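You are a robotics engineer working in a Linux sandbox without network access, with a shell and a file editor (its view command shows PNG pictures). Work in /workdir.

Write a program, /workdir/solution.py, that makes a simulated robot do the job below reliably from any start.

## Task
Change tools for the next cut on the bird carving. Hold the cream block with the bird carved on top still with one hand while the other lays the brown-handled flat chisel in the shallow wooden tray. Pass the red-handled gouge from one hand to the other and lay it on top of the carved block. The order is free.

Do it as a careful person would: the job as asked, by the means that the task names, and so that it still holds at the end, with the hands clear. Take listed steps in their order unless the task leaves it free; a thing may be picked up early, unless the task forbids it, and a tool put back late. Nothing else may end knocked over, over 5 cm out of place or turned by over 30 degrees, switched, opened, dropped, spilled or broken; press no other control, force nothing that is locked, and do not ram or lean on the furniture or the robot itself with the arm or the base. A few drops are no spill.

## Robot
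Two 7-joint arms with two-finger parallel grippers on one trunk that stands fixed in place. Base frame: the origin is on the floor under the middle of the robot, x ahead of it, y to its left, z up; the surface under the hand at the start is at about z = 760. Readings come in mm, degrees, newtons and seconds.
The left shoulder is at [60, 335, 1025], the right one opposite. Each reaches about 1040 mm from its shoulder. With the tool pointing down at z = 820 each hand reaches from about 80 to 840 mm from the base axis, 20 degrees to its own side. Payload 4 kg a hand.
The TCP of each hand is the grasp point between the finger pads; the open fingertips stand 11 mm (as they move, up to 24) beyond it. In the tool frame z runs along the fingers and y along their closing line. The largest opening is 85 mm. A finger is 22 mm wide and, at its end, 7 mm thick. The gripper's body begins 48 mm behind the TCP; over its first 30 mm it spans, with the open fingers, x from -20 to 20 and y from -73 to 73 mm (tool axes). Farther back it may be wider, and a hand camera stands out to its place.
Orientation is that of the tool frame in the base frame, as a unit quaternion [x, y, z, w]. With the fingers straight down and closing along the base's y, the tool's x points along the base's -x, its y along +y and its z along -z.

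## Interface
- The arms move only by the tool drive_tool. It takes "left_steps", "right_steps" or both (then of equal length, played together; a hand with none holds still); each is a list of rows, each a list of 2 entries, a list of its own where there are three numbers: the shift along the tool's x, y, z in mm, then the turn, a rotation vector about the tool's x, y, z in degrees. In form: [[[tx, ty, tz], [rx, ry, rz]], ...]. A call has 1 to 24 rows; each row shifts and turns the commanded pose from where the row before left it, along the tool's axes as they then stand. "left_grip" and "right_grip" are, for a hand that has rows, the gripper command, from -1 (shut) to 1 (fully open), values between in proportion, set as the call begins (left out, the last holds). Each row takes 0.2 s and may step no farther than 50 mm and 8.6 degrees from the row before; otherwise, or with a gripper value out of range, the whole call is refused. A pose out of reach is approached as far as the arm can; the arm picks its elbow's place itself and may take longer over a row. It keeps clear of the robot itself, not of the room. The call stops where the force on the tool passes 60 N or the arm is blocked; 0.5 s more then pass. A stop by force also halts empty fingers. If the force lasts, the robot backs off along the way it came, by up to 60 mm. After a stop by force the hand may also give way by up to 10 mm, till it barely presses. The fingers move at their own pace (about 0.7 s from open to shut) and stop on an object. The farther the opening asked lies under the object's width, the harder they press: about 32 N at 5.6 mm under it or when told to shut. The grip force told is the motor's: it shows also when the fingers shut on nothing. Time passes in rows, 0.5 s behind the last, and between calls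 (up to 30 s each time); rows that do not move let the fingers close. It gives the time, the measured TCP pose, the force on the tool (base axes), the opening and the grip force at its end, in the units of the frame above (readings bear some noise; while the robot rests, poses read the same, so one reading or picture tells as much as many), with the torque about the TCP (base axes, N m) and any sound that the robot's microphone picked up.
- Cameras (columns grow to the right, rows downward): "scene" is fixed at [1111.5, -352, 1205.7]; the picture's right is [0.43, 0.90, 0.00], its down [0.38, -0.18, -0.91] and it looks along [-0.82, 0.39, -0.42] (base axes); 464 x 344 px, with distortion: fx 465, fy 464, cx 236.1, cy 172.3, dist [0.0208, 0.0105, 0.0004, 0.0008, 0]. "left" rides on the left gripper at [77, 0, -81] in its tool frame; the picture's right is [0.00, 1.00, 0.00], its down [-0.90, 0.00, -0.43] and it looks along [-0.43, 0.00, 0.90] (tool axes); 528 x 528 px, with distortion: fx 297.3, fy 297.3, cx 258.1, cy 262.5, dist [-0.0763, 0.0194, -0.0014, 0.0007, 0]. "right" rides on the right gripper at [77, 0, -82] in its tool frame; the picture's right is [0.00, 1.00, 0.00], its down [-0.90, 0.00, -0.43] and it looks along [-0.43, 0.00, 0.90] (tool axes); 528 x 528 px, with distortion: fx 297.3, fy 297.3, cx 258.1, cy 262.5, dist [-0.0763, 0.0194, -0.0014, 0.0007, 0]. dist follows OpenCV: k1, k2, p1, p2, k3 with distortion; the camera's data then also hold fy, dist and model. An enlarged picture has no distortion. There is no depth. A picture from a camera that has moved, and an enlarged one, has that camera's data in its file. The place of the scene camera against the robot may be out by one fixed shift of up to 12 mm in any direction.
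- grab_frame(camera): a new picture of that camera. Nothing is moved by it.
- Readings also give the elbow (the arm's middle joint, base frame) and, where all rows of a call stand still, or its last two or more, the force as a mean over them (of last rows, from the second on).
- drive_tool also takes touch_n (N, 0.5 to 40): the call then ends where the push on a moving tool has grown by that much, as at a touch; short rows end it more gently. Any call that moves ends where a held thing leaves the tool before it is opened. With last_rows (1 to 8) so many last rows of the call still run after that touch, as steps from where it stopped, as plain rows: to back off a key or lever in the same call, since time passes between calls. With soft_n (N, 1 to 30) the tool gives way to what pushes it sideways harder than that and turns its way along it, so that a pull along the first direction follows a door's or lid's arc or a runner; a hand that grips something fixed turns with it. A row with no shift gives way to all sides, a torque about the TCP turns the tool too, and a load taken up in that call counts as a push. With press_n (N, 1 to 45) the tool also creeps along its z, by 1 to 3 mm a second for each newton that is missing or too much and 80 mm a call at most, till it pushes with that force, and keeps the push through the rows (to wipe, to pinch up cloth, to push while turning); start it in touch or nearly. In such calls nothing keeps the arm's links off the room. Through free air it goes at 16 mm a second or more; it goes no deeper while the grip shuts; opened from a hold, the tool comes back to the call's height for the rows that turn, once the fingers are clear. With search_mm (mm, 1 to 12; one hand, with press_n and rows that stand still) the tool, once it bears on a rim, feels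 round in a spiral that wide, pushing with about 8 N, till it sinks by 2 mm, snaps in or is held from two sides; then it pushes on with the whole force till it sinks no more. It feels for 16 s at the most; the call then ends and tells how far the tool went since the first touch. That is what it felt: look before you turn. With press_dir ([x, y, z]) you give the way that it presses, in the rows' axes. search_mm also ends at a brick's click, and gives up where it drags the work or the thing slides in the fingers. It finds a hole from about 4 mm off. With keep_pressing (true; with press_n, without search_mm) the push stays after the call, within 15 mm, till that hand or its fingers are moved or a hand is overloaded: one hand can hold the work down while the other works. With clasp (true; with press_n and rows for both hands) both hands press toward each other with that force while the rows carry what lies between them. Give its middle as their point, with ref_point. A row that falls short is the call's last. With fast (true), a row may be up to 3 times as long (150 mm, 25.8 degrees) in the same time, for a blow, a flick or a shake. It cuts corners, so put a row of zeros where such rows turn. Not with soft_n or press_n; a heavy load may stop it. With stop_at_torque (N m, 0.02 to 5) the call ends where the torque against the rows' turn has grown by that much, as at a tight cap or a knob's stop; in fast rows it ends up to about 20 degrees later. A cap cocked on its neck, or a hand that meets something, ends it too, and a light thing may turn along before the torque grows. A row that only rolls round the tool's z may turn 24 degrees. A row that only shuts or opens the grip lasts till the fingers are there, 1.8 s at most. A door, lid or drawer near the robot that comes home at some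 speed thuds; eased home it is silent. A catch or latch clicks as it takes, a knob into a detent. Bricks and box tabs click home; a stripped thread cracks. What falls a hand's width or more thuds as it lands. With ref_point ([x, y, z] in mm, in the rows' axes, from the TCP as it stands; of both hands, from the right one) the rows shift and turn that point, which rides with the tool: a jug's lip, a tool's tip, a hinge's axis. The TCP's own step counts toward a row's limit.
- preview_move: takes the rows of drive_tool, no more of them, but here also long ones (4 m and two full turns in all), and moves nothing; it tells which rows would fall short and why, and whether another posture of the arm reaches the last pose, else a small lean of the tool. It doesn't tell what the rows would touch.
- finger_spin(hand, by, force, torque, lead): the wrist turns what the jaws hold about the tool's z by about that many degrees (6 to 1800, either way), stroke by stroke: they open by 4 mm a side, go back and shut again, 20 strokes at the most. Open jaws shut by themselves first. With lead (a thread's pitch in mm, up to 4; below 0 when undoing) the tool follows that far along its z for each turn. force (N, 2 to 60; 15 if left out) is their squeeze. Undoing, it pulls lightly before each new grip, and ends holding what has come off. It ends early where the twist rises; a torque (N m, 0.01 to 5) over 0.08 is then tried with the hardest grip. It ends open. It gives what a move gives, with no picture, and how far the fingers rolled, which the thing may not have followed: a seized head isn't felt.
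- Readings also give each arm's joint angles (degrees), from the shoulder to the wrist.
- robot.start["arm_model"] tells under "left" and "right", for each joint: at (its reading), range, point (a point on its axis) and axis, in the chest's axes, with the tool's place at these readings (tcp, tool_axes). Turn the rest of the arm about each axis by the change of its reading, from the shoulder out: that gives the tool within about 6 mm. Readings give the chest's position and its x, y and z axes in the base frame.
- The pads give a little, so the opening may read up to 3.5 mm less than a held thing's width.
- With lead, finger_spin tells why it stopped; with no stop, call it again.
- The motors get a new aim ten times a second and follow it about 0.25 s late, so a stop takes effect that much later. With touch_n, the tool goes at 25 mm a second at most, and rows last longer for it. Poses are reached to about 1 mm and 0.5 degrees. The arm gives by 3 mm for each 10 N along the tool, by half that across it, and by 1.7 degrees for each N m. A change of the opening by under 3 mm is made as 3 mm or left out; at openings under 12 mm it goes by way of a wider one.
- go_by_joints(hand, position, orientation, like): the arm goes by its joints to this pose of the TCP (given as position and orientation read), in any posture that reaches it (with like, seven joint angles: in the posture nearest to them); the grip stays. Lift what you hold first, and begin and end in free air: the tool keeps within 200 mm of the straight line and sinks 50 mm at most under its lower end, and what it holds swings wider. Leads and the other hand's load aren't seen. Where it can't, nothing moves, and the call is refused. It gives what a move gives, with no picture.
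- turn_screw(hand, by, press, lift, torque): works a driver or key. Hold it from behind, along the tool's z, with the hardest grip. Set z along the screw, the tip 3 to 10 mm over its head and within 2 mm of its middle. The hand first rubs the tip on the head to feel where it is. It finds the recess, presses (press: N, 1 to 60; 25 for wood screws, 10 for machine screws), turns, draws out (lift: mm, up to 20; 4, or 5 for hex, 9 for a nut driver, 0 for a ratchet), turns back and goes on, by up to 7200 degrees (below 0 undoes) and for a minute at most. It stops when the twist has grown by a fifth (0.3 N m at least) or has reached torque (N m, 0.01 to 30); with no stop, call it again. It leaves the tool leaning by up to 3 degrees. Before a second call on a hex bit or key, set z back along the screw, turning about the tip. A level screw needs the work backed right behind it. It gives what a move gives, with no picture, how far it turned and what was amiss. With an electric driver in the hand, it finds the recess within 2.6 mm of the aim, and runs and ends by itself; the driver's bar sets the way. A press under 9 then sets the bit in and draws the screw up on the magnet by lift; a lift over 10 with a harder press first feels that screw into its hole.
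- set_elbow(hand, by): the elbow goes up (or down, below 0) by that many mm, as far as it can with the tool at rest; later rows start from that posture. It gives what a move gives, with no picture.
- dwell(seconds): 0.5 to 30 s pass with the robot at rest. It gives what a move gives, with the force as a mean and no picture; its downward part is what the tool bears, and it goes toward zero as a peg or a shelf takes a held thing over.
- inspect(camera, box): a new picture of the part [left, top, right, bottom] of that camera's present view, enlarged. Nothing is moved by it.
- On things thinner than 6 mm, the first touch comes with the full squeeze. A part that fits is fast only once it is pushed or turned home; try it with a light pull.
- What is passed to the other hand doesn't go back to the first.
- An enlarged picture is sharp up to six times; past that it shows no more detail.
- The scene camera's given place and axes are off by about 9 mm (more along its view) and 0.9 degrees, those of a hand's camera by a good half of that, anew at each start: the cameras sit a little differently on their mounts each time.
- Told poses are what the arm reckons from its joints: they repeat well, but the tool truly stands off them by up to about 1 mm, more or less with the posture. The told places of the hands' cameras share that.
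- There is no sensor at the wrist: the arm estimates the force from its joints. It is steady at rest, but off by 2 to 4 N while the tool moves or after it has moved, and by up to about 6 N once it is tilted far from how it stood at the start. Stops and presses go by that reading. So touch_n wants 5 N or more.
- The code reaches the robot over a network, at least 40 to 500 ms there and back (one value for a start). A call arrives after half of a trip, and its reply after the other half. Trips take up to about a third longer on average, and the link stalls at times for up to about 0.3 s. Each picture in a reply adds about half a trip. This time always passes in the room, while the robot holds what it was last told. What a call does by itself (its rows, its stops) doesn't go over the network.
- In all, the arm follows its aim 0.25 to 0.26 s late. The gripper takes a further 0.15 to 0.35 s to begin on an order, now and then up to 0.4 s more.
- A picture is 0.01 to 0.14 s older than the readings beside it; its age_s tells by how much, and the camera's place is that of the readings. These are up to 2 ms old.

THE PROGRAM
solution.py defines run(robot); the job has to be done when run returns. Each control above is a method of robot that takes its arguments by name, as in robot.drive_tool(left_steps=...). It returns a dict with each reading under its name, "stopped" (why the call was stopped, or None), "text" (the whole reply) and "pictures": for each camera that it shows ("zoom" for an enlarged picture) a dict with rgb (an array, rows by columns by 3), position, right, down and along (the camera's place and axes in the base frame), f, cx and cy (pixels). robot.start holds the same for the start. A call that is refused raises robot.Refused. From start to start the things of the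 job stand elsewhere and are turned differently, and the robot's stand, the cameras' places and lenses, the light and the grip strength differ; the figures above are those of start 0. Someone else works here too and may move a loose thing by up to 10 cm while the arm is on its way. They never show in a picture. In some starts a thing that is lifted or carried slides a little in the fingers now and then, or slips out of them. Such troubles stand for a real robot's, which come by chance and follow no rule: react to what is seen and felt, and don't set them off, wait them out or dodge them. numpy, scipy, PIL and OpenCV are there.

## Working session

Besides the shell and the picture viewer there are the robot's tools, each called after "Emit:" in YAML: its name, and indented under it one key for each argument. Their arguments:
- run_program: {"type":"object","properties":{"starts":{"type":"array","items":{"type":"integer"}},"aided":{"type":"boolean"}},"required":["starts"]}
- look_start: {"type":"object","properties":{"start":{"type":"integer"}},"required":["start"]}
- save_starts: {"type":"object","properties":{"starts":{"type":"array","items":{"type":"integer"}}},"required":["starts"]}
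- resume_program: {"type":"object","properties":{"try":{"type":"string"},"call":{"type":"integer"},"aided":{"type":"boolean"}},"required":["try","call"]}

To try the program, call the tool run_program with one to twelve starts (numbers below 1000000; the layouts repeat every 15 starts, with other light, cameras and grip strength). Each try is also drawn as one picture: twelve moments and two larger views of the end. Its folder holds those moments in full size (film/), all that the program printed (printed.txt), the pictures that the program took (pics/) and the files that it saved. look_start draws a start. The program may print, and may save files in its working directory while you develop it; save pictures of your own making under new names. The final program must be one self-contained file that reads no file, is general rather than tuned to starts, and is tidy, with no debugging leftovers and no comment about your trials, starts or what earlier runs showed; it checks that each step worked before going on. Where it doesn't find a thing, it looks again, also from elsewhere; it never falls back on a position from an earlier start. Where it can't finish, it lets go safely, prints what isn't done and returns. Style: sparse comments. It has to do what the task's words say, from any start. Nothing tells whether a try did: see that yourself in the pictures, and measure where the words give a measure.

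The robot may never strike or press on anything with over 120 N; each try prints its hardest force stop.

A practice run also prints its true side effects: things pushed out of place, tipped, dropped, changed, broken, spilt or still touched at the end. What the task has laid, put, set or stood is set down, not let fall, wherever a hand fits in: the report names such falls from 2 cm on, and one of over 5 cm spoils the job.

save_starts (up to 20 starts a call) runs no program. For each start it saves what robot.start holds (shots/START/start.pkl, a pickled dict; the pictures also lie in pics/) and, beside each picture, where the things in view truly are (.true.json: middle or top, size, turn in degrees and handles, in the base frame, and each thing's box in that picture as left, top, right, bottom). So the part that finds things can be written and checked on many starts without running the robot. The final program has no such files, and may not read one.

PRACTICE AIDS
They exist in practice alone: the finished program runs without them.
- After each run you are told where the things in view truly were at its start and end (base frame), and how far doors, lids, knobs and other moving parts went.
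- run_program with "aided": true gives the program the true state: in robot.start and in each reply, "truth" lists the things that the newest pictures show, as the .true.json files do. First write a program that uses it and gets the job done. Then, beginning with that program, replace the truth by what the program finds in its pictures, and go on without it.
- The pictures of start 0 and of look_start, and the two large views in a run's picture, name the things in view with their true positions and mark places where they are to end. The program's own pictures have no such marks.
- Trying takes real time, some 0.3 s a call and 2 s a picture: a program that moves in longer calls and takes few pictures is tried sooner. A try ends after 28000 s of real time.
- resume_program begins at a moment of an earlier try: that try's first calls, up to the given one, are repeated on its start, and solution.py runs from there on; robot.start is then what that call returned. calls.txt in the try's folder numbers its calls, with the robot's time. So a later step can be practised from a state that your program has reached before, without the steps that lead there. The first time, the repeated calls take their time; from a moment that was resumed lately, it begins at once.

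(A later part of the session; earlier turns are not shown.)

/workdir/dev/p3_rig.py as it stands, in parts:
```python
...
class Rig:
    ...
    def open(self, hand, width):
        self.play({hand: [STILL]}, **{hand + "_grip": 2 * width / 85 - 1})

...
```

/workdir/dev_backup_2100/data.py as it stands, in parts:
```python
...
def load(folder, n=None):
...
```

Emit:
run_program:
  starts: [210,211,212,213,214,215,216,217]
  aided: false

```text
start 210: the program ran to its end; ended at 279 s after 163 calls; force stops 0; side effects: none; picture: runs/018_start210/film.png
truly, at the start (base frame, mm): carved bird block middle [655.0, -143.0, 791.0], turned -179.0 degrees; flat chisel middle [659.0, 71.0, 771.0], turned -25.0 degrees; tool tray top [479.0, -210.0, 765.0], turned 9.0 degrees; narrow gouge middle [450.0, 86.0, 771.0], turned -88.0 degrees; wide gouge middle [486.0, -255.0, 776.0], turned 11.0 degrees; tool tray middle [479.0, -210.0, 771.0], turned 9.0 degrees; rubber carving mat middle [680.0, -285.0, 761.0], turned -87.0 degrees; art brush middle [625.0, -500.0, 765.0], turned -87.0 degrees; wood chip middle [740.0, 70.0, 761.0], turned -90.0 degrees; wood chip middle [730.0, 26.0, 761.0], turned -91.0 degrees; eraser middle [830.0, -330.0, 766.0], turned -70.0 degrees; wood chip middle [747.0, 43.0, 761.0], turned -90.0 degrees; sanding block middle [665.0, 385.0, 775.0], turned -10.0 degrees
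truly, at the end (base frame, mm): carved bird block middle [655.0, -143.0, 791.0], turned -179.0 degrees; flat chisel middle [475.0, -194.0, 776.0], turned 10.0 degrees; tool tray top [479.0, -210.0, 765.0], turned 9.0 degrees; narrow gouge middle [654.0, -144.0, 832.0], turned 1.0 degrees; wide gouge middle [486.0, -255.0, 776.0], turned 11.0 degrees; tool tray middle [479.0, -210.0, 771.0], turned 9.0 degrees; sanding block middle [665.0, 385.0, 775.0], turned -10.0 degrees; art brush middle [625.0, -500.0, 765.0], turned -87.0 degrees; rubber carving mat middle [680.0, -285.0, 761.0], turned -87.0 degrees; amplifier power switch middle [779.0, -439.0, 823.0], turned to -22.0 degrees (shut -22.0, open 22.0); source knob middle [782.0, -489.0, 822.0], turned to 0.0 degrees (shut 0.0, open 70.0)
truly, parts that move: control key slides from 0 (shut) to 3 (open) mm: -0 at the start, -0 to -0 on the way, -0 at the end; function key slides from 0 (shut) to 3 (open) mm: -0 at the start, -0 to -0 on the way, -0 at the end; alt key slides from 0 (shut) to 3 (open) mm: -0 at the start, -0 to -0 on the way, -0 at the end; amplifier power switch turns from -22 (shut) to 22 (open) degrees: -22 at the start, -22 to -22 on the way, -22 at the end; source knob turns from 0 (shut) to 70 (open) degrees: 0 at the start, 0 to 0 on the way, 0 at the end; shift key slides from 0 (shut) to 3 (open) mm: -0 at the start, -0 to -0 on the way, -0 at the end; volume knob turns from 0 (shut) to 270 (open) degrees: 0 at the start, 0 to 0 on the way, 0 at the end; space bar slides from 0 (shut) to 3 (open) mm: -0 at the start, -0 to -0 on the way, -0 at the end
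With the chisel: the fingers missed the chisel.

start 211: the program ran to its end; ended at 258 s after 117 calls; force stops 0; side effects: none; picture: runs/018_start211/film.png
truly, at the start (base frame, mm): carved bird block middle [659.0, -128.0, 791.0], turned -124.0 degrees; flat chisel middle [559.0, 71.0, 771.0], turned -25.0 degrees; tool tray top [327.0, -93.0, 765.0], turned 74.0 degrees; narrow gouge middle [349.0, 336.0, 771.0], turned 43.0 degrees; rubber carving mat middle [580.0, -285.0, 761.0], turned -87.0 degrees; wide gouge middle [370.0, -105.0, 776.0], turned 76.0 degrees; sanding block middle [565.0, 385.0, 775.0], turned -10.0 degrees; tool tray middle [327.0, -93.0, 771.0], turned 74.0 degrees; amplifier power switch middle [679.0, -439.0, 823.0], turned to -22.0 degrees (shut -22.0, open 22.0); eraser middle [730.0, -330.0, 766.0], turned -70.0 degrees; pencil middle [786.0, -221.0, 764.0], turned -87.0 degrees; wood chip middle [640.0, 70.0, 761.0], turned -90.0 degrees; pencil middle [815.0, -220.0, 764.0], turned -92.0 degrees; source knob middle [682.0, -489.0, 822.0], turned to 0.0 degrees (shut 0.0, open 70.0); control key middle [765.0, 362.0, 776.0], slid to -0.0 (shut 0.0, open 3.0); function key middle [777.0, 342.0, 776.0], slid to -0.0 (shut 0.0, open 3.0)
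truly, at the end (base frame, mm): carved bird block middle [659.0, -128.0, 791.0], turned -124.0 degrees; flat chisel middle [309.0, -91.0, 776.0], turned 74.0 degrees; tool tray top [327.0, -93.0, 765.0], turned 74.0 degrees; narrow gouge middle [657.0, -130.0, 832.0], turned 11.0 degrees; sanding block middle [565.0, 385.0, 775.0], turned -10.0 degrees; art brush middle [525.0, -500.0, 765.0], turned -87.0 degrees; rubber carving mat middle [580.0, -285.0, 761.0], turned -87.0 degrees; amplifier power switch middle [679.0, -439.0, 823.0], turned to -22.0 degrees (shut -22.0, open 22.0); source knob middle [682.0, -489.0, 822.0], turned to 0.0 degrees (shut 0.0, open 70.0); volume knob middle [685.0, -545.0, 822.0], turned to 0.0 degrees (shut 0.0, open 270.0); wide gouge middle [370.0, -105.0, 776.0], turned 76.0 degrees; amplifier middle [700.0, -500.0, 787.0], turned -90.0 degrees; tool tray middle [327.0, -93.0, 771.0], turned 74.0 degrees; speaker plug middle [727.0, -553.0, 826.0], turned -90.0 degrees; eraser middle [730.0, -330.0, 766.0], turned -70.0 degrees
truly, parts that move: amplifier power switch turns from -22 (shut) to 22 (open) degrees: -22 at the start, -22 to -22 on the way, -22 at the end; source knob turns from 0 (shut) to 70 (open) degrees: 0 at the start, 0 to 0 on the way, 0 at the end; control key slides from 0 (shut) to 3 (open) mm: -0 at the start, -0 to -0 on the way, -0 at the end; function key slides from 0 (shut) to 3 (open) mm: -0 at the start, -0 to -0 on the way, -0 at the end; volume knob turns from 0 (shut) to 270 (open) degrees: 0 at the start, 0 to 0 on the way, 0 at the end; alt key slides from 0 (shut) to 3 (open) mm: -0 at the start, -0 to -0 on the way, -0 at the end; space bar slides from 0 (shut) to 3 (open) mm: -0 at the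 start, -0 to -0 on the way, -0 at the end; letter z key slides from 0 (shut) to 3 (open) mm: -0 at the start, -0 to -0 on the way, -0 at the end

start 212: the program ran to its end; ended at 214 s after 118 calls; force stops 0; side effects: none; picture: runs/018_start212/film.png
truly, at the start (base frame, mm): carved bird block middle [816.0, -87.0, 791.0], turned 152.0 degrees; flat chisel middle [659.0, 21.0, 771.0], turned -25.0 degrees; tool tray top [486.0, -200.0, 765.0], turned -104.0 degrees; narrow gouge middle [458.0, 124.0, 771.0], turned 134.0 degrees; wide gouge middle [442.0, -189.0, 776.0], turned -102.0 degrees; tool tray middle [486.0, -200.0, 771.0], turned -104.0 degrees; rubber carving mat middle [680.0, -335.0, 761.0], turned -87.0 degrees; art brush middle [625.0, -550.0, 765.0], turned -87.0 degrees
truly, at the end (base frame, mm): carved bird block middle [816.0, -87.0, 791.0], turned 152.0 degrees; flat chisel middle [502.0, -204.0, 776.0], turned -104.0 degrees; tool tray top [486.0, -200.0, 765.0], turned -104.0 degrees; narrow gouge middle [816.0, -87.0, 832.0], turned 17.0 degrees; wide gouge middle [442.0, -189.0, 776.0], turned -102.0 degrees; tool tray middle [486.0, -200.0, 771.0], turned -104.0 degrees; sanding block middle [665.0, 335.0, 775.0], turned -10.0 degrees; rubber carving mat middle [680.0, -335.0, 761.0], turned -87.0 degrees; art brush middle [625.0, -550.0, 765.0], turned -87.0 degrees; amplifier power switch middle [779.0, -489.0, 823.0], turned to -22.0 degrees (shut -22.0, open 22.0)
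truly, parts that move: control key slides from 0 (shut) to 3 (open) mm: -0 at the start, -0 to -0 on the way, -0 at the end; function key slides from 0 (shut) to 3 (open) mm: -0 at the start, -0 to -0 on the way, -0 at the end; alt key slides from 0 (shut) to 3 (open) mm: -0 at the start, -0 to -0 on the way, -0 at the end; shift key slides from 0 (shut) to 3 (open) mm: -0 at the start, -0 to -0 on the way, -0 at the end; letter z key slides from 0 (shut) to 3 (open) mm: -0 at the start, -0 to -0 on the way, -0 at the end; letter x key slides from 0 (shut) to 3 (open) mm: -0 at the start, -0 to -0 on the way, -0 at the end; amplifier power switch turns from -22 (shut) to 22 (open) degrees: -22 at the start, -22 to -22 on the way, -22 at the end; space bar slides from 0 (shut) to 3 (open) mm: -0 at the start, -0 to -0 on the way, -0 at the end

start 213: the program ran to its end; ended at 321 s after 158 calls; force stops 0; side effects: none; picture: runs/018_start213/film.png
truly, at the start (base frame, mm): carved bird block middle [597.0, 204.0, 791.0], turned -93.0 degrees; flat chisel middle [559.0, 71.0, 771.0], turned -25.0 degrees; tool tray top [330.0, 8.0, 765.0], turned 130.0 degrees; narrow gouge middle [413.0, 203.0, 771.0], turned -150.0 degrees; sanding block middle [565.0, 385.0, 775.0], turned -10.0 degrees; wood chip middle [630.0, 26.0, 761.0], turned -91.0 degrees; wood chip middle [647.0, 43.0, 761.0], turned -90.0 degrees; wood chip middle [648.0, 52.0, 761.0], turned -90.0 degrees; rubber carving mat middle [580.0, -285.0, 761.0], turned -87.0 degrees; wood chip middle [640.0, 70.0, 761.0], turned -90.0 degrees; wide gouge middle [365.0, 37.0, 776.0], turned 132.0 degrees; tool tray middle [330.0, 8.0, 771.0], turned 130.0 degrees; control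 key middle [765.0, 362.0, 776.0], slid to -0.0 (shut 0.0, open 3.0); function key middle [777.0, 342.0, 776.0], slid to -0.0 (shut 0.0, open 3.0); pencil middle [786.0, -221.0, 764.0], turned -87.0 degrees; shift key middle [786.0, 364.0, 778.0], slid to -0.0 (shut 0.0, open 3.0)
truly, at the end (base frame, mm): carved bird block middle [597.0, 204.0, 791.0], turned -93.0 degrees; flat chisel middle [317.0, -3.0, 776.0], turned -50.0 degrees; tool tray top [330.0, 8.0, 765.0], turned 130.0 degrees; narrow gouge middle [597.0, 204.0, 832.0], turned -48.0 degrees; sanding block middle [565.0, 385.0, 775.0], turned -10.0 degrees; art brush middle [525.0, -500.0, 765.0], turned -87.0 degrees; rubber carving mat middle [580.0, -285.0, 761.0], turned -87.0 degrees; amplifier power switch middle [679.0, -439.0, 823.0], turned to -22.0 degrees (shut -22.0, open 22.0); source knob middle [682.0, -489.0, 822.0], turned to 0.0 degrees (shut 0.0, open 70.0); volume knob middle [685.0, -545.0, 822.0], turned to 0.0 degrees (shut 0.0, open 270.0); amplifier middle [700.0, -500.0, 787.0], turned -90.0 degrees; speaker plug middle [727.0, -553.0, 826.0], turned -90.0 degrees; eraser middle [730.0, -330.0, 766.0], turned -70.0 degrees; wide gouge middle [365.0, 37.0, 776.0], turned 132.0 degrees
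truly, parts that move: control key slides from 0 (shut) to 3 (open) mm: -0 at the start, -0 to -0 on the way, -0 at the end; function key slides from 0 (shut) to 3 (open) mm: -0 at the start, -0 to -0 on the way, -0 at the end; shift key slides from 0 (shut) to 3 (open) mm: -0 at the start, -0 to -0 on the way, -0 at the end; amplifier power switch turns from -22 (shut) to 22 (open) degrees: -22 at the start, -22 to -22 on the way, -22 at the end; alt key slides from 0 (shut) to 3 (open) mm: -0 at the start, -0 to -0 on the way, -0 at the end; space bar slides from 0 (shut) to 3 (open) mm: -0 at the start, -0 to -0 on the way, -0 at the end; letter z key slides from 0 (shut) to 3 (open) mm: -0 at the start, -0 to -0 on the way, -0 at the end; letter x key slides from 0 (shut) to 3 (open) mm: -0 at the start, -0 to -0 on the way, -0 at the end
With the gouge: the gouge did not meet its support at the height that was seen.

start 214: the program ran to its end; ended at 368 s after 197 calls; force stops 0; side effects: none; picture: runs/018_start214/film.png
truly, at the start (base frame, mm): carved bird block middle [713.0, -145.0, 791.0], turned -176.0 degrees; flat chisel middle [559.0, 21.0, 771.0], turned -25.0 degrees; tool tray top [479.0, -136.0, 765.0], turned -88.0 degrees; narrow gouge middle [309.0, 269.0, 771.0], turned -126.0 degrees; sanding block middle [565.0, 335.0, 775.0], turned -10.0 degrees; wide gouge middle [434.0, -138.0, 776.0], turned -86.0 degrees; rubber carving mat middle [580.0, -335.0, 761.0], turned -87.0 degrees; tool tray middle [479.0, -136.0, 771.0], turned -88.0 degrees; wood chip middle [640.0, 20.0, 761.0], turned -90.0 degrees; wood chip middle [647.0, -7.0, 761.0], turned -90.0 degrees; wood chip middle [630.0, -24.0, 761.0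], turned -91.0 degrees; control key middle [765.0, 312.0, 776.0], slid to -0.0 (shut 0.0, open 3.0); function key middle [777.0, 292.0, 776.0], slid to -0.0 (shut 0.0, open 3.0); alt key middle [790.0, 272.0, 776.0], slid to -0.0 (shut 0.0, open 3.0); shift key middle [786.0, 314.0, 778.0], slid to -0.0 (shut 0.0, open 3.0); letter z key middle [802.0, 288.0, 778.0], slid to -0.0 (shut 0.0, open 3.0)
truly, at the end (base frame, mm): carved bird block middle [713.0, -145.0, 791.0], turned -176.0 degrees; flat chisel middle [497.0, -137.0, 776.0], turned -88.0 degrees; tool tray top [479.0, -136.0, 765.0], turned -88.0 degrees; narrow gouge middle [715.0, -146.0, 832.0], turned 4.0 degrees; sanding block middle [565.0, 335.0, 775.0], turned -10.0 degrees; rubber carving mat middle [580.0, -335.0, 761.0], turned -87.0 degrees; wide gouge middle [434.0, -138.0, 776.0], turned -86.0 degrees; amplifier power switch middle [679.0, -489.0, 823.0], turned to -22.0 degrees (shut -22.0, open 22.0); art brush middle [525.0, -550.0, 765.0], turned -87.0 degrees; tool tray middle [479.0, -136.0, 771.0], turned -88.0 degrees; source knob middle [682.0, -539.0, 822.0], turned to 0.0 degrees (shut 0.0, open 70.0); volume knob middle [685.0, -595.0, 822.0], turned to 0.0 degrees (shut 0.0, open 270.0); eraser middle [730.0, -380.0, 766.0], turned -70.0 degrees; amplifier middle [700.0, -550.0, 787.0], turned -90.0 degrees; control key middle [765.0, 312.0, 776.0], slid to -0.0 (shut 0.0, open 3.0); speaker plug middle [727.0, -603.0, 826.0], turned -90.0 degrees
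truly, parts that move: control key slides from 0 (shut) to 3 (open) mm: -0 at the start, -0 to -0 on the way, -0 at the end; function key slides from 0 (shut) to 3 (open) mm: -0 at the start, -0 to -0 on the way, -0 at the end; alt key slides from 0 (shut) to 3 (open) mm: -0 at the start, -0 to -0 on the way, -0 at the end; shift key slides from 0 (shut) to 3 (open) mm: -0 at the start, -0 to -0 on the way, -0 at the end; letter z key slides from 0 (shut) to 3 (open) mm: -0 at the start, -0 to -0 on the way, -0 at the end; source knob turns from 0 (shut) to 70 (open) degrees: 0 at the start, 0 to 0 on the way, 0 at the end; volume knob turns from 0 (shut) to 270 (open) degrees: 0 at the start, 0 to 0 on the way, 0 at the end; letter x key slides from 0 (shut) to 3 (open) mm: -0 at the start, -0 to -0 on the way, -0 at the end
With the chisel: the chisel slipped out.
With the gouge: the gouge slipped out.

start 215: the program ran to its end; ended at 279 s after 149 calls; force stops 0; side effects: none; picture: runs/018_start215/film.png
truly, at the start (base frame, mm): carved bird block middle [620.0, 154.0, 791.0], turned 86.0 degrees; flat chisel middle [559.0, 21.0, 771.0], turned -25.0 degrees; tool tray top [331.0, -309.0, 765.0], turned 12.0 degrees; narrow gouge middle [445.0, 192.0, 771.0], turned 148.0 degrees; sanding block middle [565.0, 335.0, 775.0], turned -10.0 degrees; tool tray middle [331.0, -309.0, 771.0], turned 12.0 degrees; wide gouge middle [340.0, -353.0, 776.0], turned 14.0 degrees; rubber carving mat middle [580.0, -335.0, 761.0], turned -87.0 degrees; control key middle [765.0, 312.0, 776.0], slid to -0.0 (shut 0.0, open 3.0); function key middle [777.0, 292.0, 776.0], slid to -0.0 (shut 0.0, open 3.0); shift key middle [786.0, 314.0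, 778.0], slid to -0.0 (shut 0.0, open 3.0); alt key middle [790.0, 272.0, 776.0], slid to -0.0 (shut 0.0, open 3.0); caps lock key middle [799.0, 328.0, 779.0], slid to -0.0 (shut 0.0, open 3.0); letter z key middle [802.0, 288.0, 778.0], slid to -0.0 (shut 0.0, open 3.0)
truly, at the end (base frame, mm): carved bird block middle [620.0, 154.0, 791.0], turned 86.0 degrees; flat chisel middle [328.0, -291.0, 776.0], turned -169.0 degrees; tool tray top [331.0, -309.0, 765.0], turned 12.0 degrees; narrow gouge middle [613.0, 153.0, 832.0], turned 176.0 degrees; wide gouge middle [340.0, -353.0, 776.0], turned 14.0 degrees; tool tray middle [331.0, -309.0, 771.0], turned 12.0 degrees; sanding block middle [565.0, 335.0, 775.0], turned -10.0 degrees; rubber carving mat middle [580.0, -335.0, 761.0], turned -87.0 degrees; amplifier power switch middle [679.0, -489.0, 823.0], turned to -22.0 degrees (shut -22.0, open 22.0); art brush middle [525.0, -550.0, 765.0], turned -87.0 degrees; source knob middle [682.0, -539.0, 822.0], turned to 0.0 degrees (shut 0.0, open 70.0); eraser middle [730.0, -380.0, 766.0], turned -70.0 degrees; amplifier middle [700.0, -550.0, 787.0], turned -90.0 degrees; control key middle [765.0, 312.0, 776.0], slid to -0.0 (shut 0.0, open 3.0); speaker plug middle [727.0, -603.0, 826.0], turned -90.0 degrees; plain basswood block middle [760.0, 525.0, 791.0], turned -82.0 degrees
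truly, parts that move: control key slides from 0 (shut) to 3 (open) mm: -0 at the start, -0 to -0 on the way, -0 at the end; function key slides from 0 (shut) to 3 (open) mm: -0 at the start, -0 to -0 on the way, -0 at the end; shift key slides from 0 (shut) to 3 (open) mm: -0 at the start, -0 to -0 on the way, -0 at the end; alt key slides from 0 (shut) to 3 (open) mm: -0 at the start, -0 to -0 on the way, -0 at the end; caps lock key slides from 0 (shut) to 3 (open) mm: -0 at the start, -0 to -0 on the way, -0 at the end; letter z key slides from 0 (shut) to 3 (open) mm: -0 at the start, -0 to -0 on the way, -0 at the end; amplifier power switch turns from -22 (shut) to 22 (open) degrees: -22 at the start, -22 to -22 on the way, -22 at the end; source knob turns from 0 (shut) to 70 (open) degrees: 0 at the start, 0 to 0 on the way, 0 at the end
With the gouge: the fingers missed the gouge.

start 216: the program ran to its end; ended at 314 s after 150 calls; force stops 0; side effects: none; picture: runs/018_start216/film.png
truly, at the start (base frame, mm): carved bird block middle [549.0, -243.0, 791.0], turned -63.0 degrees; flat chisel middle [559.0, -29.0, 771.0], turned -25.0 degrees; tool tray top [381.0, -150.0, 765.0], turned -100.0 degrees; narrow gouge middle [336.0, 201.0, 771.0], turned 30.0 degrees; rubber carving mat middle [580.0, -385.0, 761.0], turned -87.0 degrees; amplifier power switch middle [679.0, -539.0, 823.0], turned to -22.0 degrees (shut -22.0, open 22.0); art brush middle [525.0, -600.0, 765.0], turned -87.0 degrees; eraser middle [730.0, -430.0, 766.0], turned -70.0 degrees; volume knob middle [685.0, -645.0, 822.0], turned to 0.0 degrees (shut 0.0, open 270.0); sanding block middle [565.0, 285.0, 775.0], turned -10.0 degrees; amplifier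 middle [700.0, -600.0, 787.0], turned -90.0 degrees; tool tray middle [381.0, -150.0, 771.0], turned -100.0 degrees; wide gouge middle [336.0, -142.0, 776.0], turned -98.0 degrees; wood chip middle [640.0, -30.0, 761.0], turned -90.0 degrees; pencil middle [786.0, -321.0, 764.0], turned -87.0 degrees; pencil middle [815.0, -320.0, 764.0], turned -92.0 degrees
truly, at the end (base frame, mm): carved bird block middle [549.0, -243.0, 791.0], turned -63.0 degrees; flat chisel middle [400.0, -154.0, 776.0], turned -100.0 degrees; tool tray top [381.0, -150.0, 765.0], turned -100.0 degrees; narrow gouge middle [550.0, -245.0, 832.0], turned -64.0 degrees; sanding block middle [565.0, 285.0, 775.0], turned -10.0 degrees; rubber carving mat middle [580.0, -385.0, 761.0], turned -87.0 degrees; tool tray middle [381.0, -150.0, 771.0], turned -100.0 degrees; wide gouge middle [336.0, -142.0, 776.0], turned -98.0 degrees; amplifier power switch middle [679.0, -539.0, 823.0], turned to -22.0 degrees (shut -22.0, open 22.0); art brush middle [525.0, -600.0, 765.0], turned -87.0 degrees; source knob middle [682.0, -589.0, 822.0], turned to 0.0 degrees (shut 0.0, open 70.0); eraser middle [730.0, -430.0, 766.0], turned -70.0 degrees; plain basswood block middle [760.0, 475.0, 791.0], turned -82.0 degrees; leather strop middle [590.0, 644.0, 767.0], turned 6.0 degrees; amplifier middle [700.0, -600.0, 787.0], turned -90.0 degrees; control key middle [765.0, 262.0, 776.0], slid to -0.0 (shut 0.0, open 3.0)
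truly, parts that move: amplifier power switch turns from -22 (shut) to 22 (open) degrees: -22 at the start, -22 to -22 on the way, -22 at the end; volume knob turns from 0 (shut) to 270 (open) degrees: 0 at the start, 0 to 0 on the way, 0 at the end; control key slides from 0 (shut) to 3 (open) mm: -0 at the start, -0 to -0 on the way, -0 at the end; function key slides from 0 (shut) to 3 (open) mm: -0 at the start, -0 to -0 on the way, -0 at the end; alt key slides from 0 (shut) to 3 (open) mm: -0 at the start, -0 to -0 on the way, -0 at the end; shift key slides from 0 (shut) to 3 (open) mm: -0 at the start, -0 to -0 on the way, -0 at the end; letter z key slides from 0 (shut) to 3 (open) mm: -0 at the start, -0 to -0 on the way, -0 at the end; caps lock key slides from 0 (shut) to 3 (open) mm: -0 at the start, -0 to -0 on the way, -0 at the end
With the gouge: the gouge slipped out.

start 217: the program ran to its end; ended at 325 s after 161 calls; force stops 0; side effects: none; picture: runs/018_start217/film.png
truly, at the start (base frame, mm): carved bird block middle [740.0, -157.0, 791.0], turned -129.0 degrees; flat chisel middle [609.0, 21.0, 771.0], turned -25.0 degrees; tool tray top [424.0, -311.0, 765.0], turned 158.0 degrees; narrow gouge middle [333.0, 117.0, 771.0], turned 113.0 degrees; wide gouge middle [441.0, -269.0, 776.0], turned 160.0 degrees; tool tray middle [424.0, -311.0, 771.0], turned 158.0 degrees; rubber carving mat middle [630.0, -335.0, 761.0], turned -87.0 degrees; art brush middle [575.0, -550.0, 765.0], turned -87.0 degrees; eraser middle [780.0, -380.0, 766.0], turned -70.0 degrees; source knob middle [732.0, -539.0, 822.0], turned to 0.0 degrees (shut 0.0, open 70.0); sanding block middle [615.0, 335.0, 775.0], turned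 -10.0 degrees; wood chip middle [690.0, 20.0, 761.0], turned -90.0 degrees; pencil middle [836.0, -270.0, 764.0], turned -87.0 degrees; amplifier middle [750.0, -550.0, 787.0], turned -90.0 degrees; volume knob middle [735.0, -595.0, 822.0], turned to 0.0 degrees (shut 0.0, open 270.0); pencil middle [865.0, -270.0, 764.0], turned -92.0 degrees
truly, at the end (base frame, mm): carved bird block middle [740.0, -157.0, 791.0], turned -129.0 degrees; flat chisel middle [418.0, -328.0, 776.0], turned -22.0 degrees; tool tray top [424.0, -311.0, 765.0], turned 158.0 degrees; narrow gouge middle [741.0, -156.0, 832.0], turned 51.0 degrees; tool tray middle [424.0, -311.0, 771.0], turned 158.0 degrees; wide gouge middle [441.0, -269.0, 776.0], turned 160.0 degrees; sanding block middle [615.0, 335.0, 775.0], turned -10.0 degrees; rubber carving mat middle [630.0, -335.0, 761.0], turned -87.0 degrees; art brush middle [575.0, -550.0, 765.0], turned -87.0 degrees; amplifier power switch middle [729.0, -489.0, 823.0], turned to -22.0 degrees (shut -22.0, open 22.0); source knob middle [732.0, -539.0, 822.0], turned to 0.0 degrees (shut 0.0, open 70.0); volume knob middle [735.0, -595.0, 822.0], turned to 0.0 degrees (shut 0.0, open 270.0)
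truly, parts that move: source knob turns from 0 (shut) to 70 (open) degrees: 0 at the start, 0 to 0 on the way, 0 at the end; volume knob turns from 0 (shut) to 270 (open) degrees: 0 at the start, 0 to 0 on the way, 0 at the end; control key slides from 0 (shut) to 3 (open) mm: -0 at the start, -0 to -0 on the way, -0 at the end; function key slides from 0 (shut) to 3 (open) mm: -0 at the start, -0 to -0 on the way, -0 at the end; alt key slides from 0 (shut) to 3 (open) mm: -0 at the start, -0 to -0 on the way, -0 at the end; shift key slides from 0 (shut) to 3 (open) mm: -0 at the start, -0 to -0 on the way, -0 at the end; letter z key slides from 0 (shut) to 3 (open) mm: -0 at the start, -0 to -0 on the way, -0 at the end; letter x key slides from 0 (shut) to 3 (open) mm: -0 at the start, -0 to -0 on the way, -0 at the end
With the chisel: the fingers missed the chisel.
```

```bash
cd /workdir; ls runs/018_start213; cat runs/018_start213/printed.txt; wc -l runs/018_start213/calls.txt; cut -c1-260 runs/018_start213/calls.txt | sed -n 60,160p
```

```text
calls.txt
film
film.png
pics
printed.txt
solution.py
With the gouge: the gouge did not meet its support at the height that was seen.
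158 runs/018_start213/calls.txt
60 134.4 s drive_tool
61 134.6 s grab_frame
62 134.9 s grab_frame
63 138.4 s drive_tool
64 138.6 s grab_frame
65 139.0 s grab_frame
66 141.8 s drive_tool
67 142.0 s grab_frame
68 142.3 s grab_frame
69 146.4 s drive_tool
70 151.2 s go_by_joints
71 151.4 s grab_frame
72 153.0 s drive_tool
73 153.2 s grab_frame
74 154.2 s drive_tool
75 156.2 s drive_tool
76 157.7 s drive_tool
77 159.1 s drive_tool
78 163.7 s drive_tool
79 168.2 s drive_tool
80 169.3 s drive_tool
81 170.9 s drive_tool
82 174.9 s go_by_joints
83 175.1 s grab_frame
84 175.5 s grab_frame
85 176.8 s drive_tool
86 179.3 s drive_tool
87 181.3 s drive_tool
88 182.8 s drive_tool
89 184.2 s drive_tool
90 194.5 s go_by_joints
91 196.0 s drive_tool
92 199.4 s drive_tool
93 199.6 s grab_frame
94 201.1 s drive_tool
95 204.4 s drive_tool
96 209.0 s drive_tool
97 212.4 s drive_tool
98 213.7 s drive_tool
99 215.0 s drive_tool
100 216.3 s drive_tool
101 217.8 s drive_tool
102 219.1 s drive_tool
103 220.1 s drive_tool
104 224.0 s go_by_joints
105 225.8 s drive_tool
106 226.0 s grab_frame
107 226.4 s grab_frame
108 229.0 s drive_tool
109 229.2 s grab_frame
110 229.5 s grab_frame
111 232.9 s drive_tool
112 233.2 s grab_frame
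113 233.5 s grab_frame
114 237.1 s drive_tool
115 237.3 s grab_frame
116 237.6 s grab_frame
117 241.8 s drive_tool
118 242.0 s grab_frame
119 242.3 s grab_frame
120 245.4 s drive_tool
121 245.6 s grab_frame
122 245.9 s grab_frame
123 258.2 s drive_tool
124 268.6 s go_by_joints
125 268.8 s grab_frame
126 270.4 s drive_tool
127 270.6 s grab_frame
128 271.8 s drive_tool
129 273.7 s drive_tool
130 275.3 s drive_tool
131 277.0 s drive_tool
132 279.6 s drive_tool
133 282.1 s drive_tool
134 282.3 s grab_frame
135 283.5 s drive_tool
136 286.4 s drive_tool
137 287.7 s drive_tool
138 289.0 s drive_tool
139 290.1 s drive_tool
140 298.3 s go_by_joints
141 300.1 s drive_tool
142 300.4 s grab_frame
143 300.7 s grab_frame
144 303.3 s drive_tool
145 303.5 s grab_frame
146 303.9 s grab_frame
147 308.1 s drive_tool
148 308.3 s grab_frame
149 308.6 s grab_frame
150 312.2 s drive_tool
151 312.4 s grab_frame
152 312.8 s grab_frame
153 316.2 s drive_tool
154 316.4 s grab_frame
155 316.8 s grab_frame
156 319.8 s drive_tool
157 320.0 s grab_frame
158 320.3 s grab_frame
```

View /workdir/runs/018_start213/film.png

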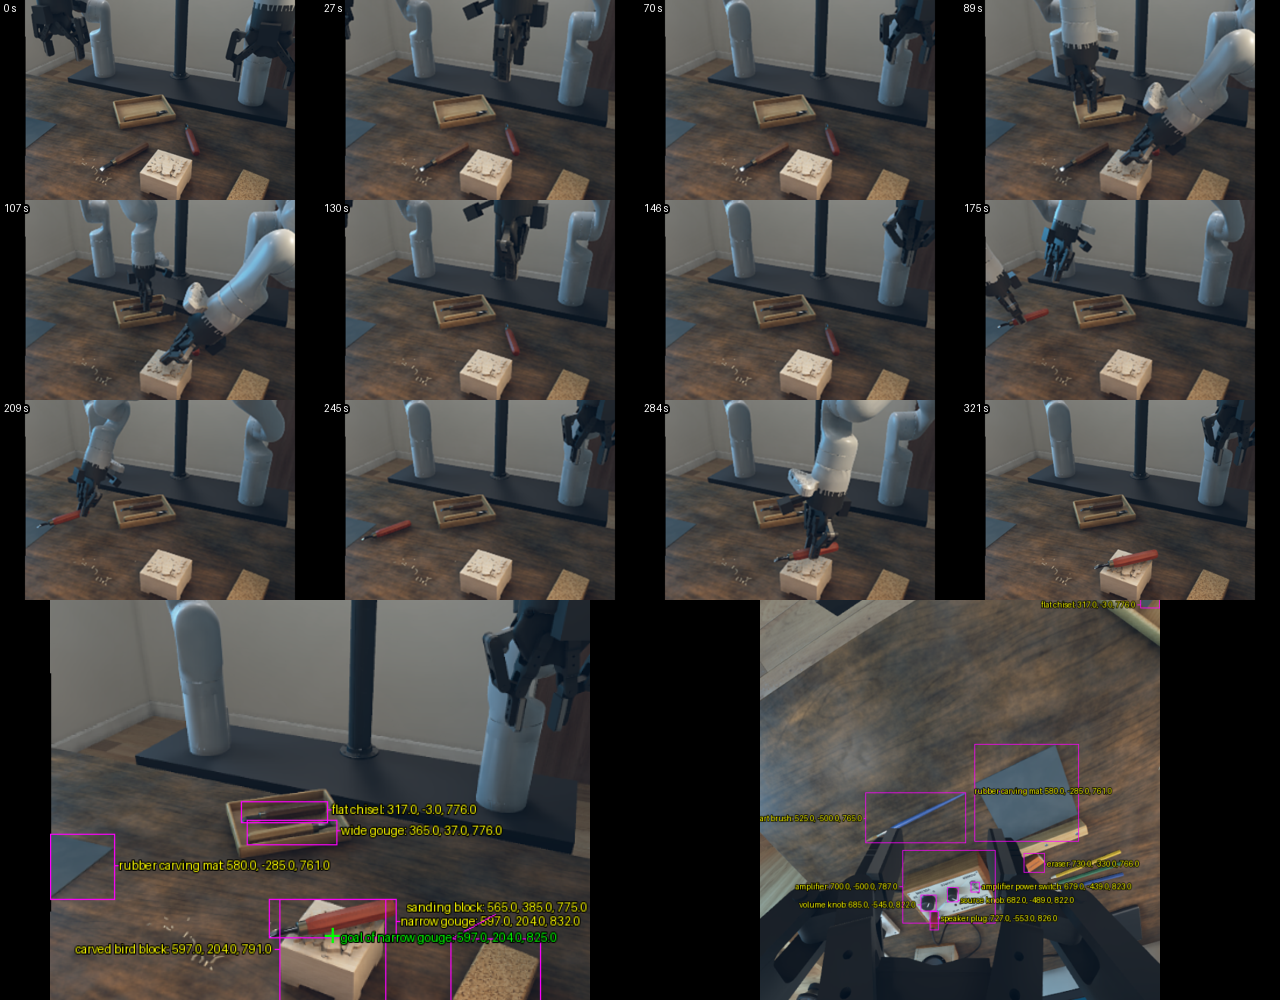

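```bash
cd /workdir; cp solution.py keep_final.py; cat > solution.py <<'E'
import numpy as np
def run(robot):
    s=robot.start
    for k in ("left_position","left_orientation","left_wrist_force","left_width","right_position","right_orientation","right_wrist_force","right_width","stopped"):
        print(k,s.get(k))
    for cam in ("scene","left","right"):
        r=robot.grab_frame(camera=cam)
        for t in r.get("truth",[]) or []:
            if "gouge" in str(t) or "bird" in str(t): print(cam,t)
    robot.inspect(camera="scene",box=[180,200,380,344])
E
```

```text
(no output)
```

Emit:
resume_program:
  try: "018_start213"
  call: 95
  aided: true

```text
start 213: the program ran to its end; ended at 206 s after 4 calls; force stops 0; side effects: gouge narrow is still touched; picture: runs/019_start213/film.png
truly, at the start (base frame, mm): carved bird block middle [597.0, 204.0, 791.0], turned -93.0 degrees; flat chisel middle [559.0, 71.0, 771.0], turned -25.0 degrees; tool tray top [330.0, 8.0, 765.0], turned 130.0 degrees; narrow gouge middle [413.0, 203.0, 771.0], turned -150.0 degrees; sanding block middle [565.0, 385.0, 775.0], turned -10.0 degrees; wood chip middle [630.0, 26.0, 761.0], turned -91.0 degrees; wood chip middle [647.0, 43.0, 761.0], turned -90.0 degrees; wood chip middle [648.0, 52.0, 761.0], turned -90.0 degrees; rubber carving mat middle [580.0, -285.0, 761.0], turned -87.0 degrees; wood chip middle [640.0, 70.0, 761.0], turned -90.0 degrees; wide gouge middle [365.0, 37.0, 776.0], turned 132.0 degrees; tool tray middle [330.0, 8.0, 771.0], turned 130.0 degrees; control key middle [765.0, 362.0, 776.0], slid to -0.0 (shut 0.0, open 3.0); function key middle [777.0, 342.0, 776.0], slid to -0.0 (shut 0.0, open 3.0); pencil middle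 [786.0, -221.0, 764.0], turned -87.0 degrees; shift key middle [786.0, 364.0, 778.0], slid to -0.0 (shut 0.0, open 3.0)
truly, at the end (base frame, mm): carved bird block middle [597.0, 204.0, 791.0], turned -93.0 degrees; flat chisel middle [317.0, -3.0, 776.0], turned -50.0 degrees; narrow gouge middle [595.0, 201.0, 837.0], turned 42.0 degrees; wood chip middle [640.0, 70.0, 761.0], turned -90.0 degrees; wood chip middle [655.0, 72.0, 761.0], turned -90.0 degrees; wood chip middle [651.0, 61.0, 761.0], turned -90.0 degrees; wide gouge middle [365.0, 37.0, 776.0], turned 132.0 degrees; sanding block middle [565.0, 385.0, 775.0], turned -10.0 degrees; tool tray middle [330.0, 8.0, 771.0], turned 130.0 degrees; space bar middle [829.0, 261.0, 776.0], slid to -0.0 (shut 0.0, open 3.0); letter b key middle [844.0, 274.0, 778.0], slid to -0.0 (shut 0.0, open 3.0); letter n key middle [854.0, 258.0, 778.0], slid to -0.0 (shut 0.0, open 3.0); alt graph key middle [867.0, 201.0, 776.0], slid to -0.0 (shut 0.0, open 3.0); letter m key middle [864.0, 242.0, 778.0], slid to -0.0 (shut 0.0, open 3.0); art brush middle [525.0, -500.0, 765.0], turned -87.0 degrees; rubber carving mat middle [580.0, -285.0, 761.0], turned -87.0 degrees
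truly, parts that move: control key slides from 0 (shut) to 3 (open) mm: -0 at the start, -0 to -0 on the way, -0 at the end; function key slides from 0 (shut) to 3 (open) mm: -0 at the start, -0 to -0 on the way, -0 at the end; shift key slides from 0 (shut) to 3 (open) mm: -0 at the start, -0 to -0 on the way, -0 at the end; amplifier power switch turns from -22 (shut) to 22 (open) degrees: -22 at the start, -22 to -22 on the way, -22 at the end; alt key slides from 0 (shut) to 3 (open) mm: -0 at the start, -0 to -0 on the way, -0 at the end; space bar slides from 0 (shut) to 3 (open) mm: -0 at the start, -0 to -0 on the way, -0 at the end; letter b key slides from 0 (shut) to 3 (open) mm: -0 at the start, -0 to -0 on the way, -0 at the end; letter v key slides from 0 (shut) to 3 (open) mm: -0 at the start, -0 to -0 on the way, -0 at the end
left_position [549.7, 160.0, 840.2]
left_orientation [-0.344, 0.893, 0.105, 0.272]
left_wrist_force [1.4, 0.3, 1.1]
left_width 21.1
right_position [429.7, -370.2, 1049.7]
right_orientation [0.217, 0.976, 0.001, 0.0]
right_wrist_force [-1.3, 0.3, 0.9]
right_width 48.5
stopped None
scene {'name': 'carved bird block', 'centre': [597.0, 204.0, 791.0], 'size': [90.0, 90.0, 62.0], 'yaw': -93.0, 'tilt': 0, 'foot_top_z': [760.0, 822.0]}
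scene {'name': 'narrow gouge', 'centre': [595.0, 201.0, 837.0], 'size': [150.0, 21.0, 21.0], 'yaw': 42.0, 'tilt': 10, 'foot_top_z': [813.0, 861.0]}
scene {'name': 'wide gouge', 'centre': [365.0, 37.0, 776.0], 'size': [150.0, 21.0, 21.0], 'yaw': 132.0, 'tilt': 0, 'foot_top_z': [765.0, 786.0]}
left {'name': 'carved bird block', 'centre': [597.0, 204.0, 791.0], 'size': [90.0, 90.0, 62.0], 'yaw': -93.0, 'tilt': 0, 'foot_top_z': [760.0, 822.0]}
left {'name': 'narrow gouge', 'centre': [595.0, 201.0, 837.0], 'size': [150.0, 21.0, 21.0], 'yaw': 42.0, 'tilt': 10, 'foot_top_z': [813.0, 861.0]}
left {'name': 'wide gouge', 'centre': [365.0, 37.0, 776.0], 'size': [150.0, 21.0, 21.0], 'yaw': 132.0, 'tilt': 0, 'foot_top_z': [765.0, 786.0]}
right {'name': 'carved bird block', 'centre': [597.0, 204.0, 791.0], 'size': [90.0, 90.0, 62.0], 'yaw': -93.0, 'tilt': 0, 'foot_top_z': [760.0, 822.0]}
right {'name': 'narrow gouge', 'centre': [595.0, 201.0, 837.0], 'size': [150.0, 21.0, 21.0], 'yaw': 42.0, 'tilt': 10, 'foot_top_z': [813.0, 861.0]}
right {'name': 'wide gouge', 'centre': [365.0, 37.0, 776.0], 'size': [150.0, 21.0, 21.0], 'yaw': 132.0, 'tilt': 0, 'foot_top_z': [765.0, 786.0]}
```

```bash
cd /workdir; cp keep_final.py solution.py; for s in 210 215 217; do echo $s; ls runs/018_start$s/film | tr '\n' ' '; echo; ls runs/018_start$s/pics | grep png | tr '\n' ' ' | cut -c1-1500; echo; done
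```

```text
210
00_0s.png 01_18s.png 02_58s.png 03_76s.png 04_90s.png 05_110s.png 06_134s.png 07_160s.png 08_181s.png 09_214s.png 10_245s.png 11_279s.png 
000_left.png 000_right.png 000_scene.png 005_left.png 006_right.png 008_left.png 009_right.png 012_left.png 013_right.png 015_left.png 016_right.png 019_left.png 020_right.png 022_left.png 023_right.png 028_right.png 030_right.png 039_left.png 041_left.png 059_left.png 060_right.png 062_left.png 063_right.png 066_left.png 067_right.png 069_left.png 070_right.png 073_left.png 074_right.png 076_left.png 077_right.png 081_right.png 084_right.png 092_left.png 094_left.png 102_left.png 117_left.png 118_right.png 120_left.png 121_right.png 123_left.png 124_right.png 127_left.png 128_right.png 130_left.png 131_right.png 133_left.png 134_right.png 138_left.png 140_left.png 153_left.png 154_right.png 164_right.png 173_left.png 174_right.png 176_left.png 177_right.png 179_left.png 180_right.png 182_left.png 183_right.png 186_left.png 187_right.png 189_left.png 190_right.png 

215
00_0s.png 01_22s.png 02_63s.png 03_81s.png 04_93s.png 05_117s.png 06_133s.png 07_157s.png 08_175s.png 09_217s.png 10_243s.png 11_279s.png 
000_left.png 000_right.png 000_scene.png 005_left.png 006_right.png 008_left.png 009_right.png 012_left.png 013_right.png 015_left.png 016_right.png 019_left.png 020_right.png 022_left.png 023_right.png 027_left.png 029_left.png 039_right.png 041_right.png 050_right.png 065_left.png 066_right.png 068_left.png 069_right.png 072_left.png 073_right.png 075_left.png 076_right.png 079_left.png 080_right.png 082_left.png 083_right.png 087_left.png 089_left.png 102_left.png 103_right.png 106_left.png 107_right.png 109_left.png 110_right.png 113_left.png 114_right.png 116_left.png 117_right.png 119_left.png 120_right.png 124_left.png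 127_left.png 138_left.png 139_right.png 150_right.png 159_left.png 160_right.png 162_left.png 163_right.png 165_left.png 166_right.png 168_left.png 169_right.png 172_left.png 173_right.png 175_left.png 176_right.png 

217
00_0s.png 01_12s.png 02_57s.png 03_78s.png 04_100s.png 05_121s.png 06_152s.png 07_183s.png 08_219s.png 09_247s.png 10_305s.png 11_325s.png 
000_left.png 000_right.png 000_scene.png 005_left.png 006_right.png 008_left.png 009_right.png 012_left.png 013_right.png 015_left.png 016_right.png 019_left.png 020_right.png 022_left.png 023_right.png 028_right.png 030_right.png 039_left.png 041_left.png 059_left.png 060_right.png 062_left.png 063_right.png 066_left.png 067_right.png 069_left.png 070_right.png 073_left.png 074_right.png 076_left.png 077_right.png 081_right.png 084_right.png 092_left.png 094_left.png 102_left.png 115_left.png 116_right.png 119_left.png 120_right.png 122_left.png 123_right.png 125_left.png 126_right.png 128_left.png 129_right.png 132_left.png 133_right.png 136_left.png 138_left.png 150_left.png 151_right.png 161_right.png 170_left.png 171_right.png 173_left.png 174_right.png 176_left.png 177_right.png 179_left.png 180_right.png 183_left.png 184_right.png 186_left.png 187_right.png 
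```

View /workdir/runs/018_start215/film.png

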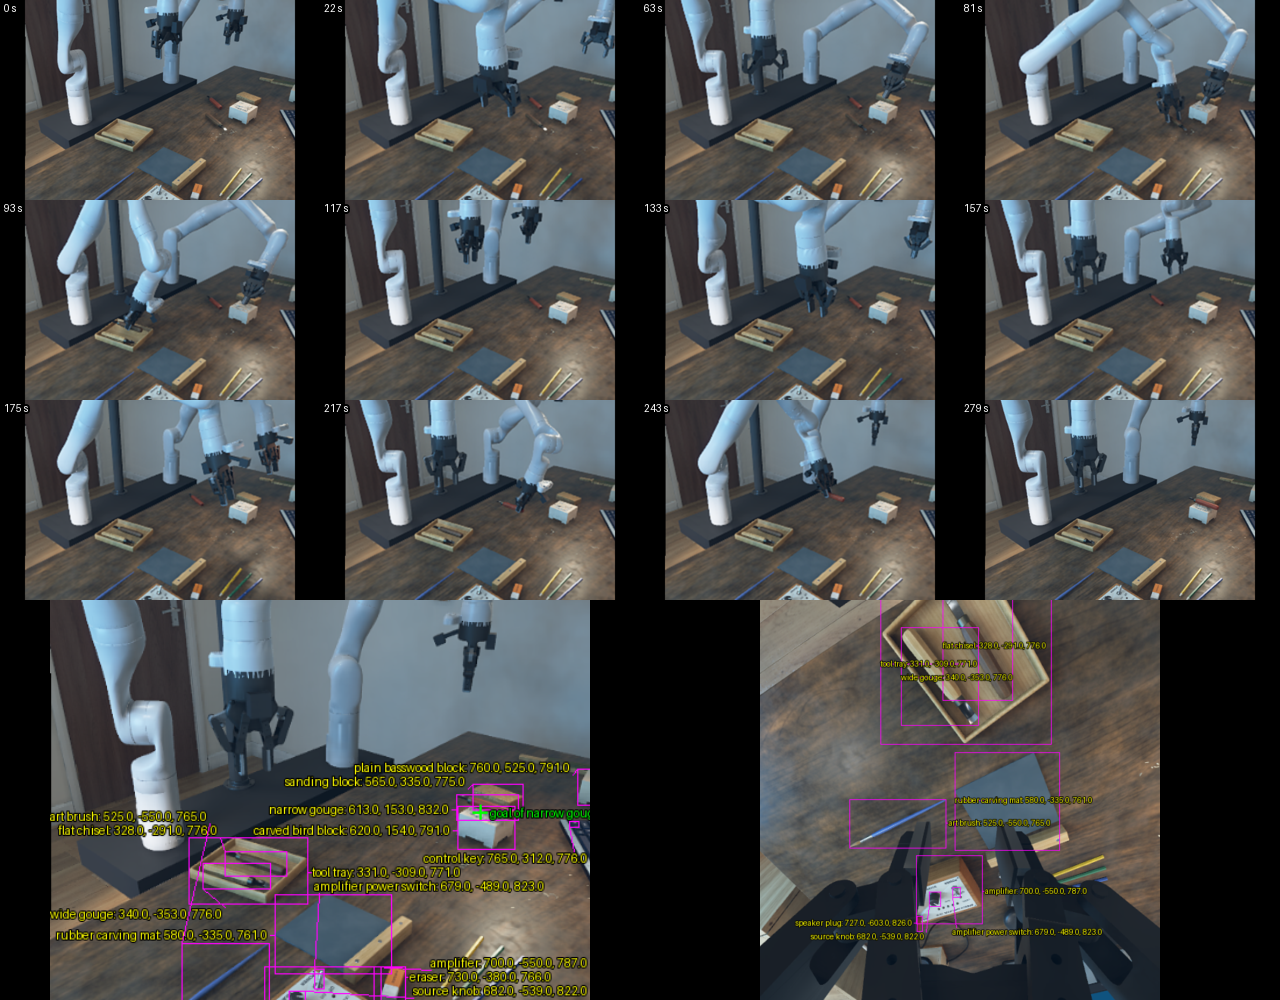

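```bash
cd /workdir; python - <<'E'
from PIL import Image
import json,numpy as np
rows=[("210",["022_left","023_right","041_left","077_right"]),("215",["082_left","089_left","119_left","127_left"]),("217",["023_right","041_left","077_right","094_left"])]
rows=[("210",["039_left","041_left","092_left","094_left"]),("215",["087_left","089_left","124_left","127_left"]),("217",["039_left","041_left","092_left","094_left"])]
im=Image.new("RGB",(4*330,3*330))
for i,(s,ps) in enumerate(rows):
    for j,p in enumerate(ps):
        f=f"runs/018_start{s}/pics/{p}"
        im.paste(Image.open(f+".png").resize((330,330)),(j*330,i*330))
        d=json.load(open(f+".json")); print(s,p,np.round(d["position"]),np.round(d["along"],2))
im.save("my/a.png")
E
```

```text
210 039_left [561. 113. 998.] [ 0.55 -0.25 -0.79]
210 041_left [561. 115. 917.] [ 0.55 -0.26 -0.79]
210 092_left [479. 152. 999.] [ 0.55 -0.26 -0.79]
210 094_left [481. 153. 916.] [ 0.55 -0.26 -0.79]
215 087_left [350. 251. 988.] [ 0.59 -0.36 -0.72]
215 089_left [350. 251. 906.] [ 0.59 -0.36 -0.73]
215 124_left [499.  85. 989.] [-0.61  0.31 -0.73]
215 127_left [499.  84. 906.] [-0.61  0.32 -0.73]
217 039_left [ 623.   14. 1041.] [-0.02  0.01 -1.  ]
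217 041_left [624.  16. 959.] [-0.02  0.01 -1.  ]
217 092_left [ 544.   49. 1040.] [-0.02  0.02 -1.  ]
217 094_left [544.  52. 959.] [-0.02  0.01 -1.  ]
```

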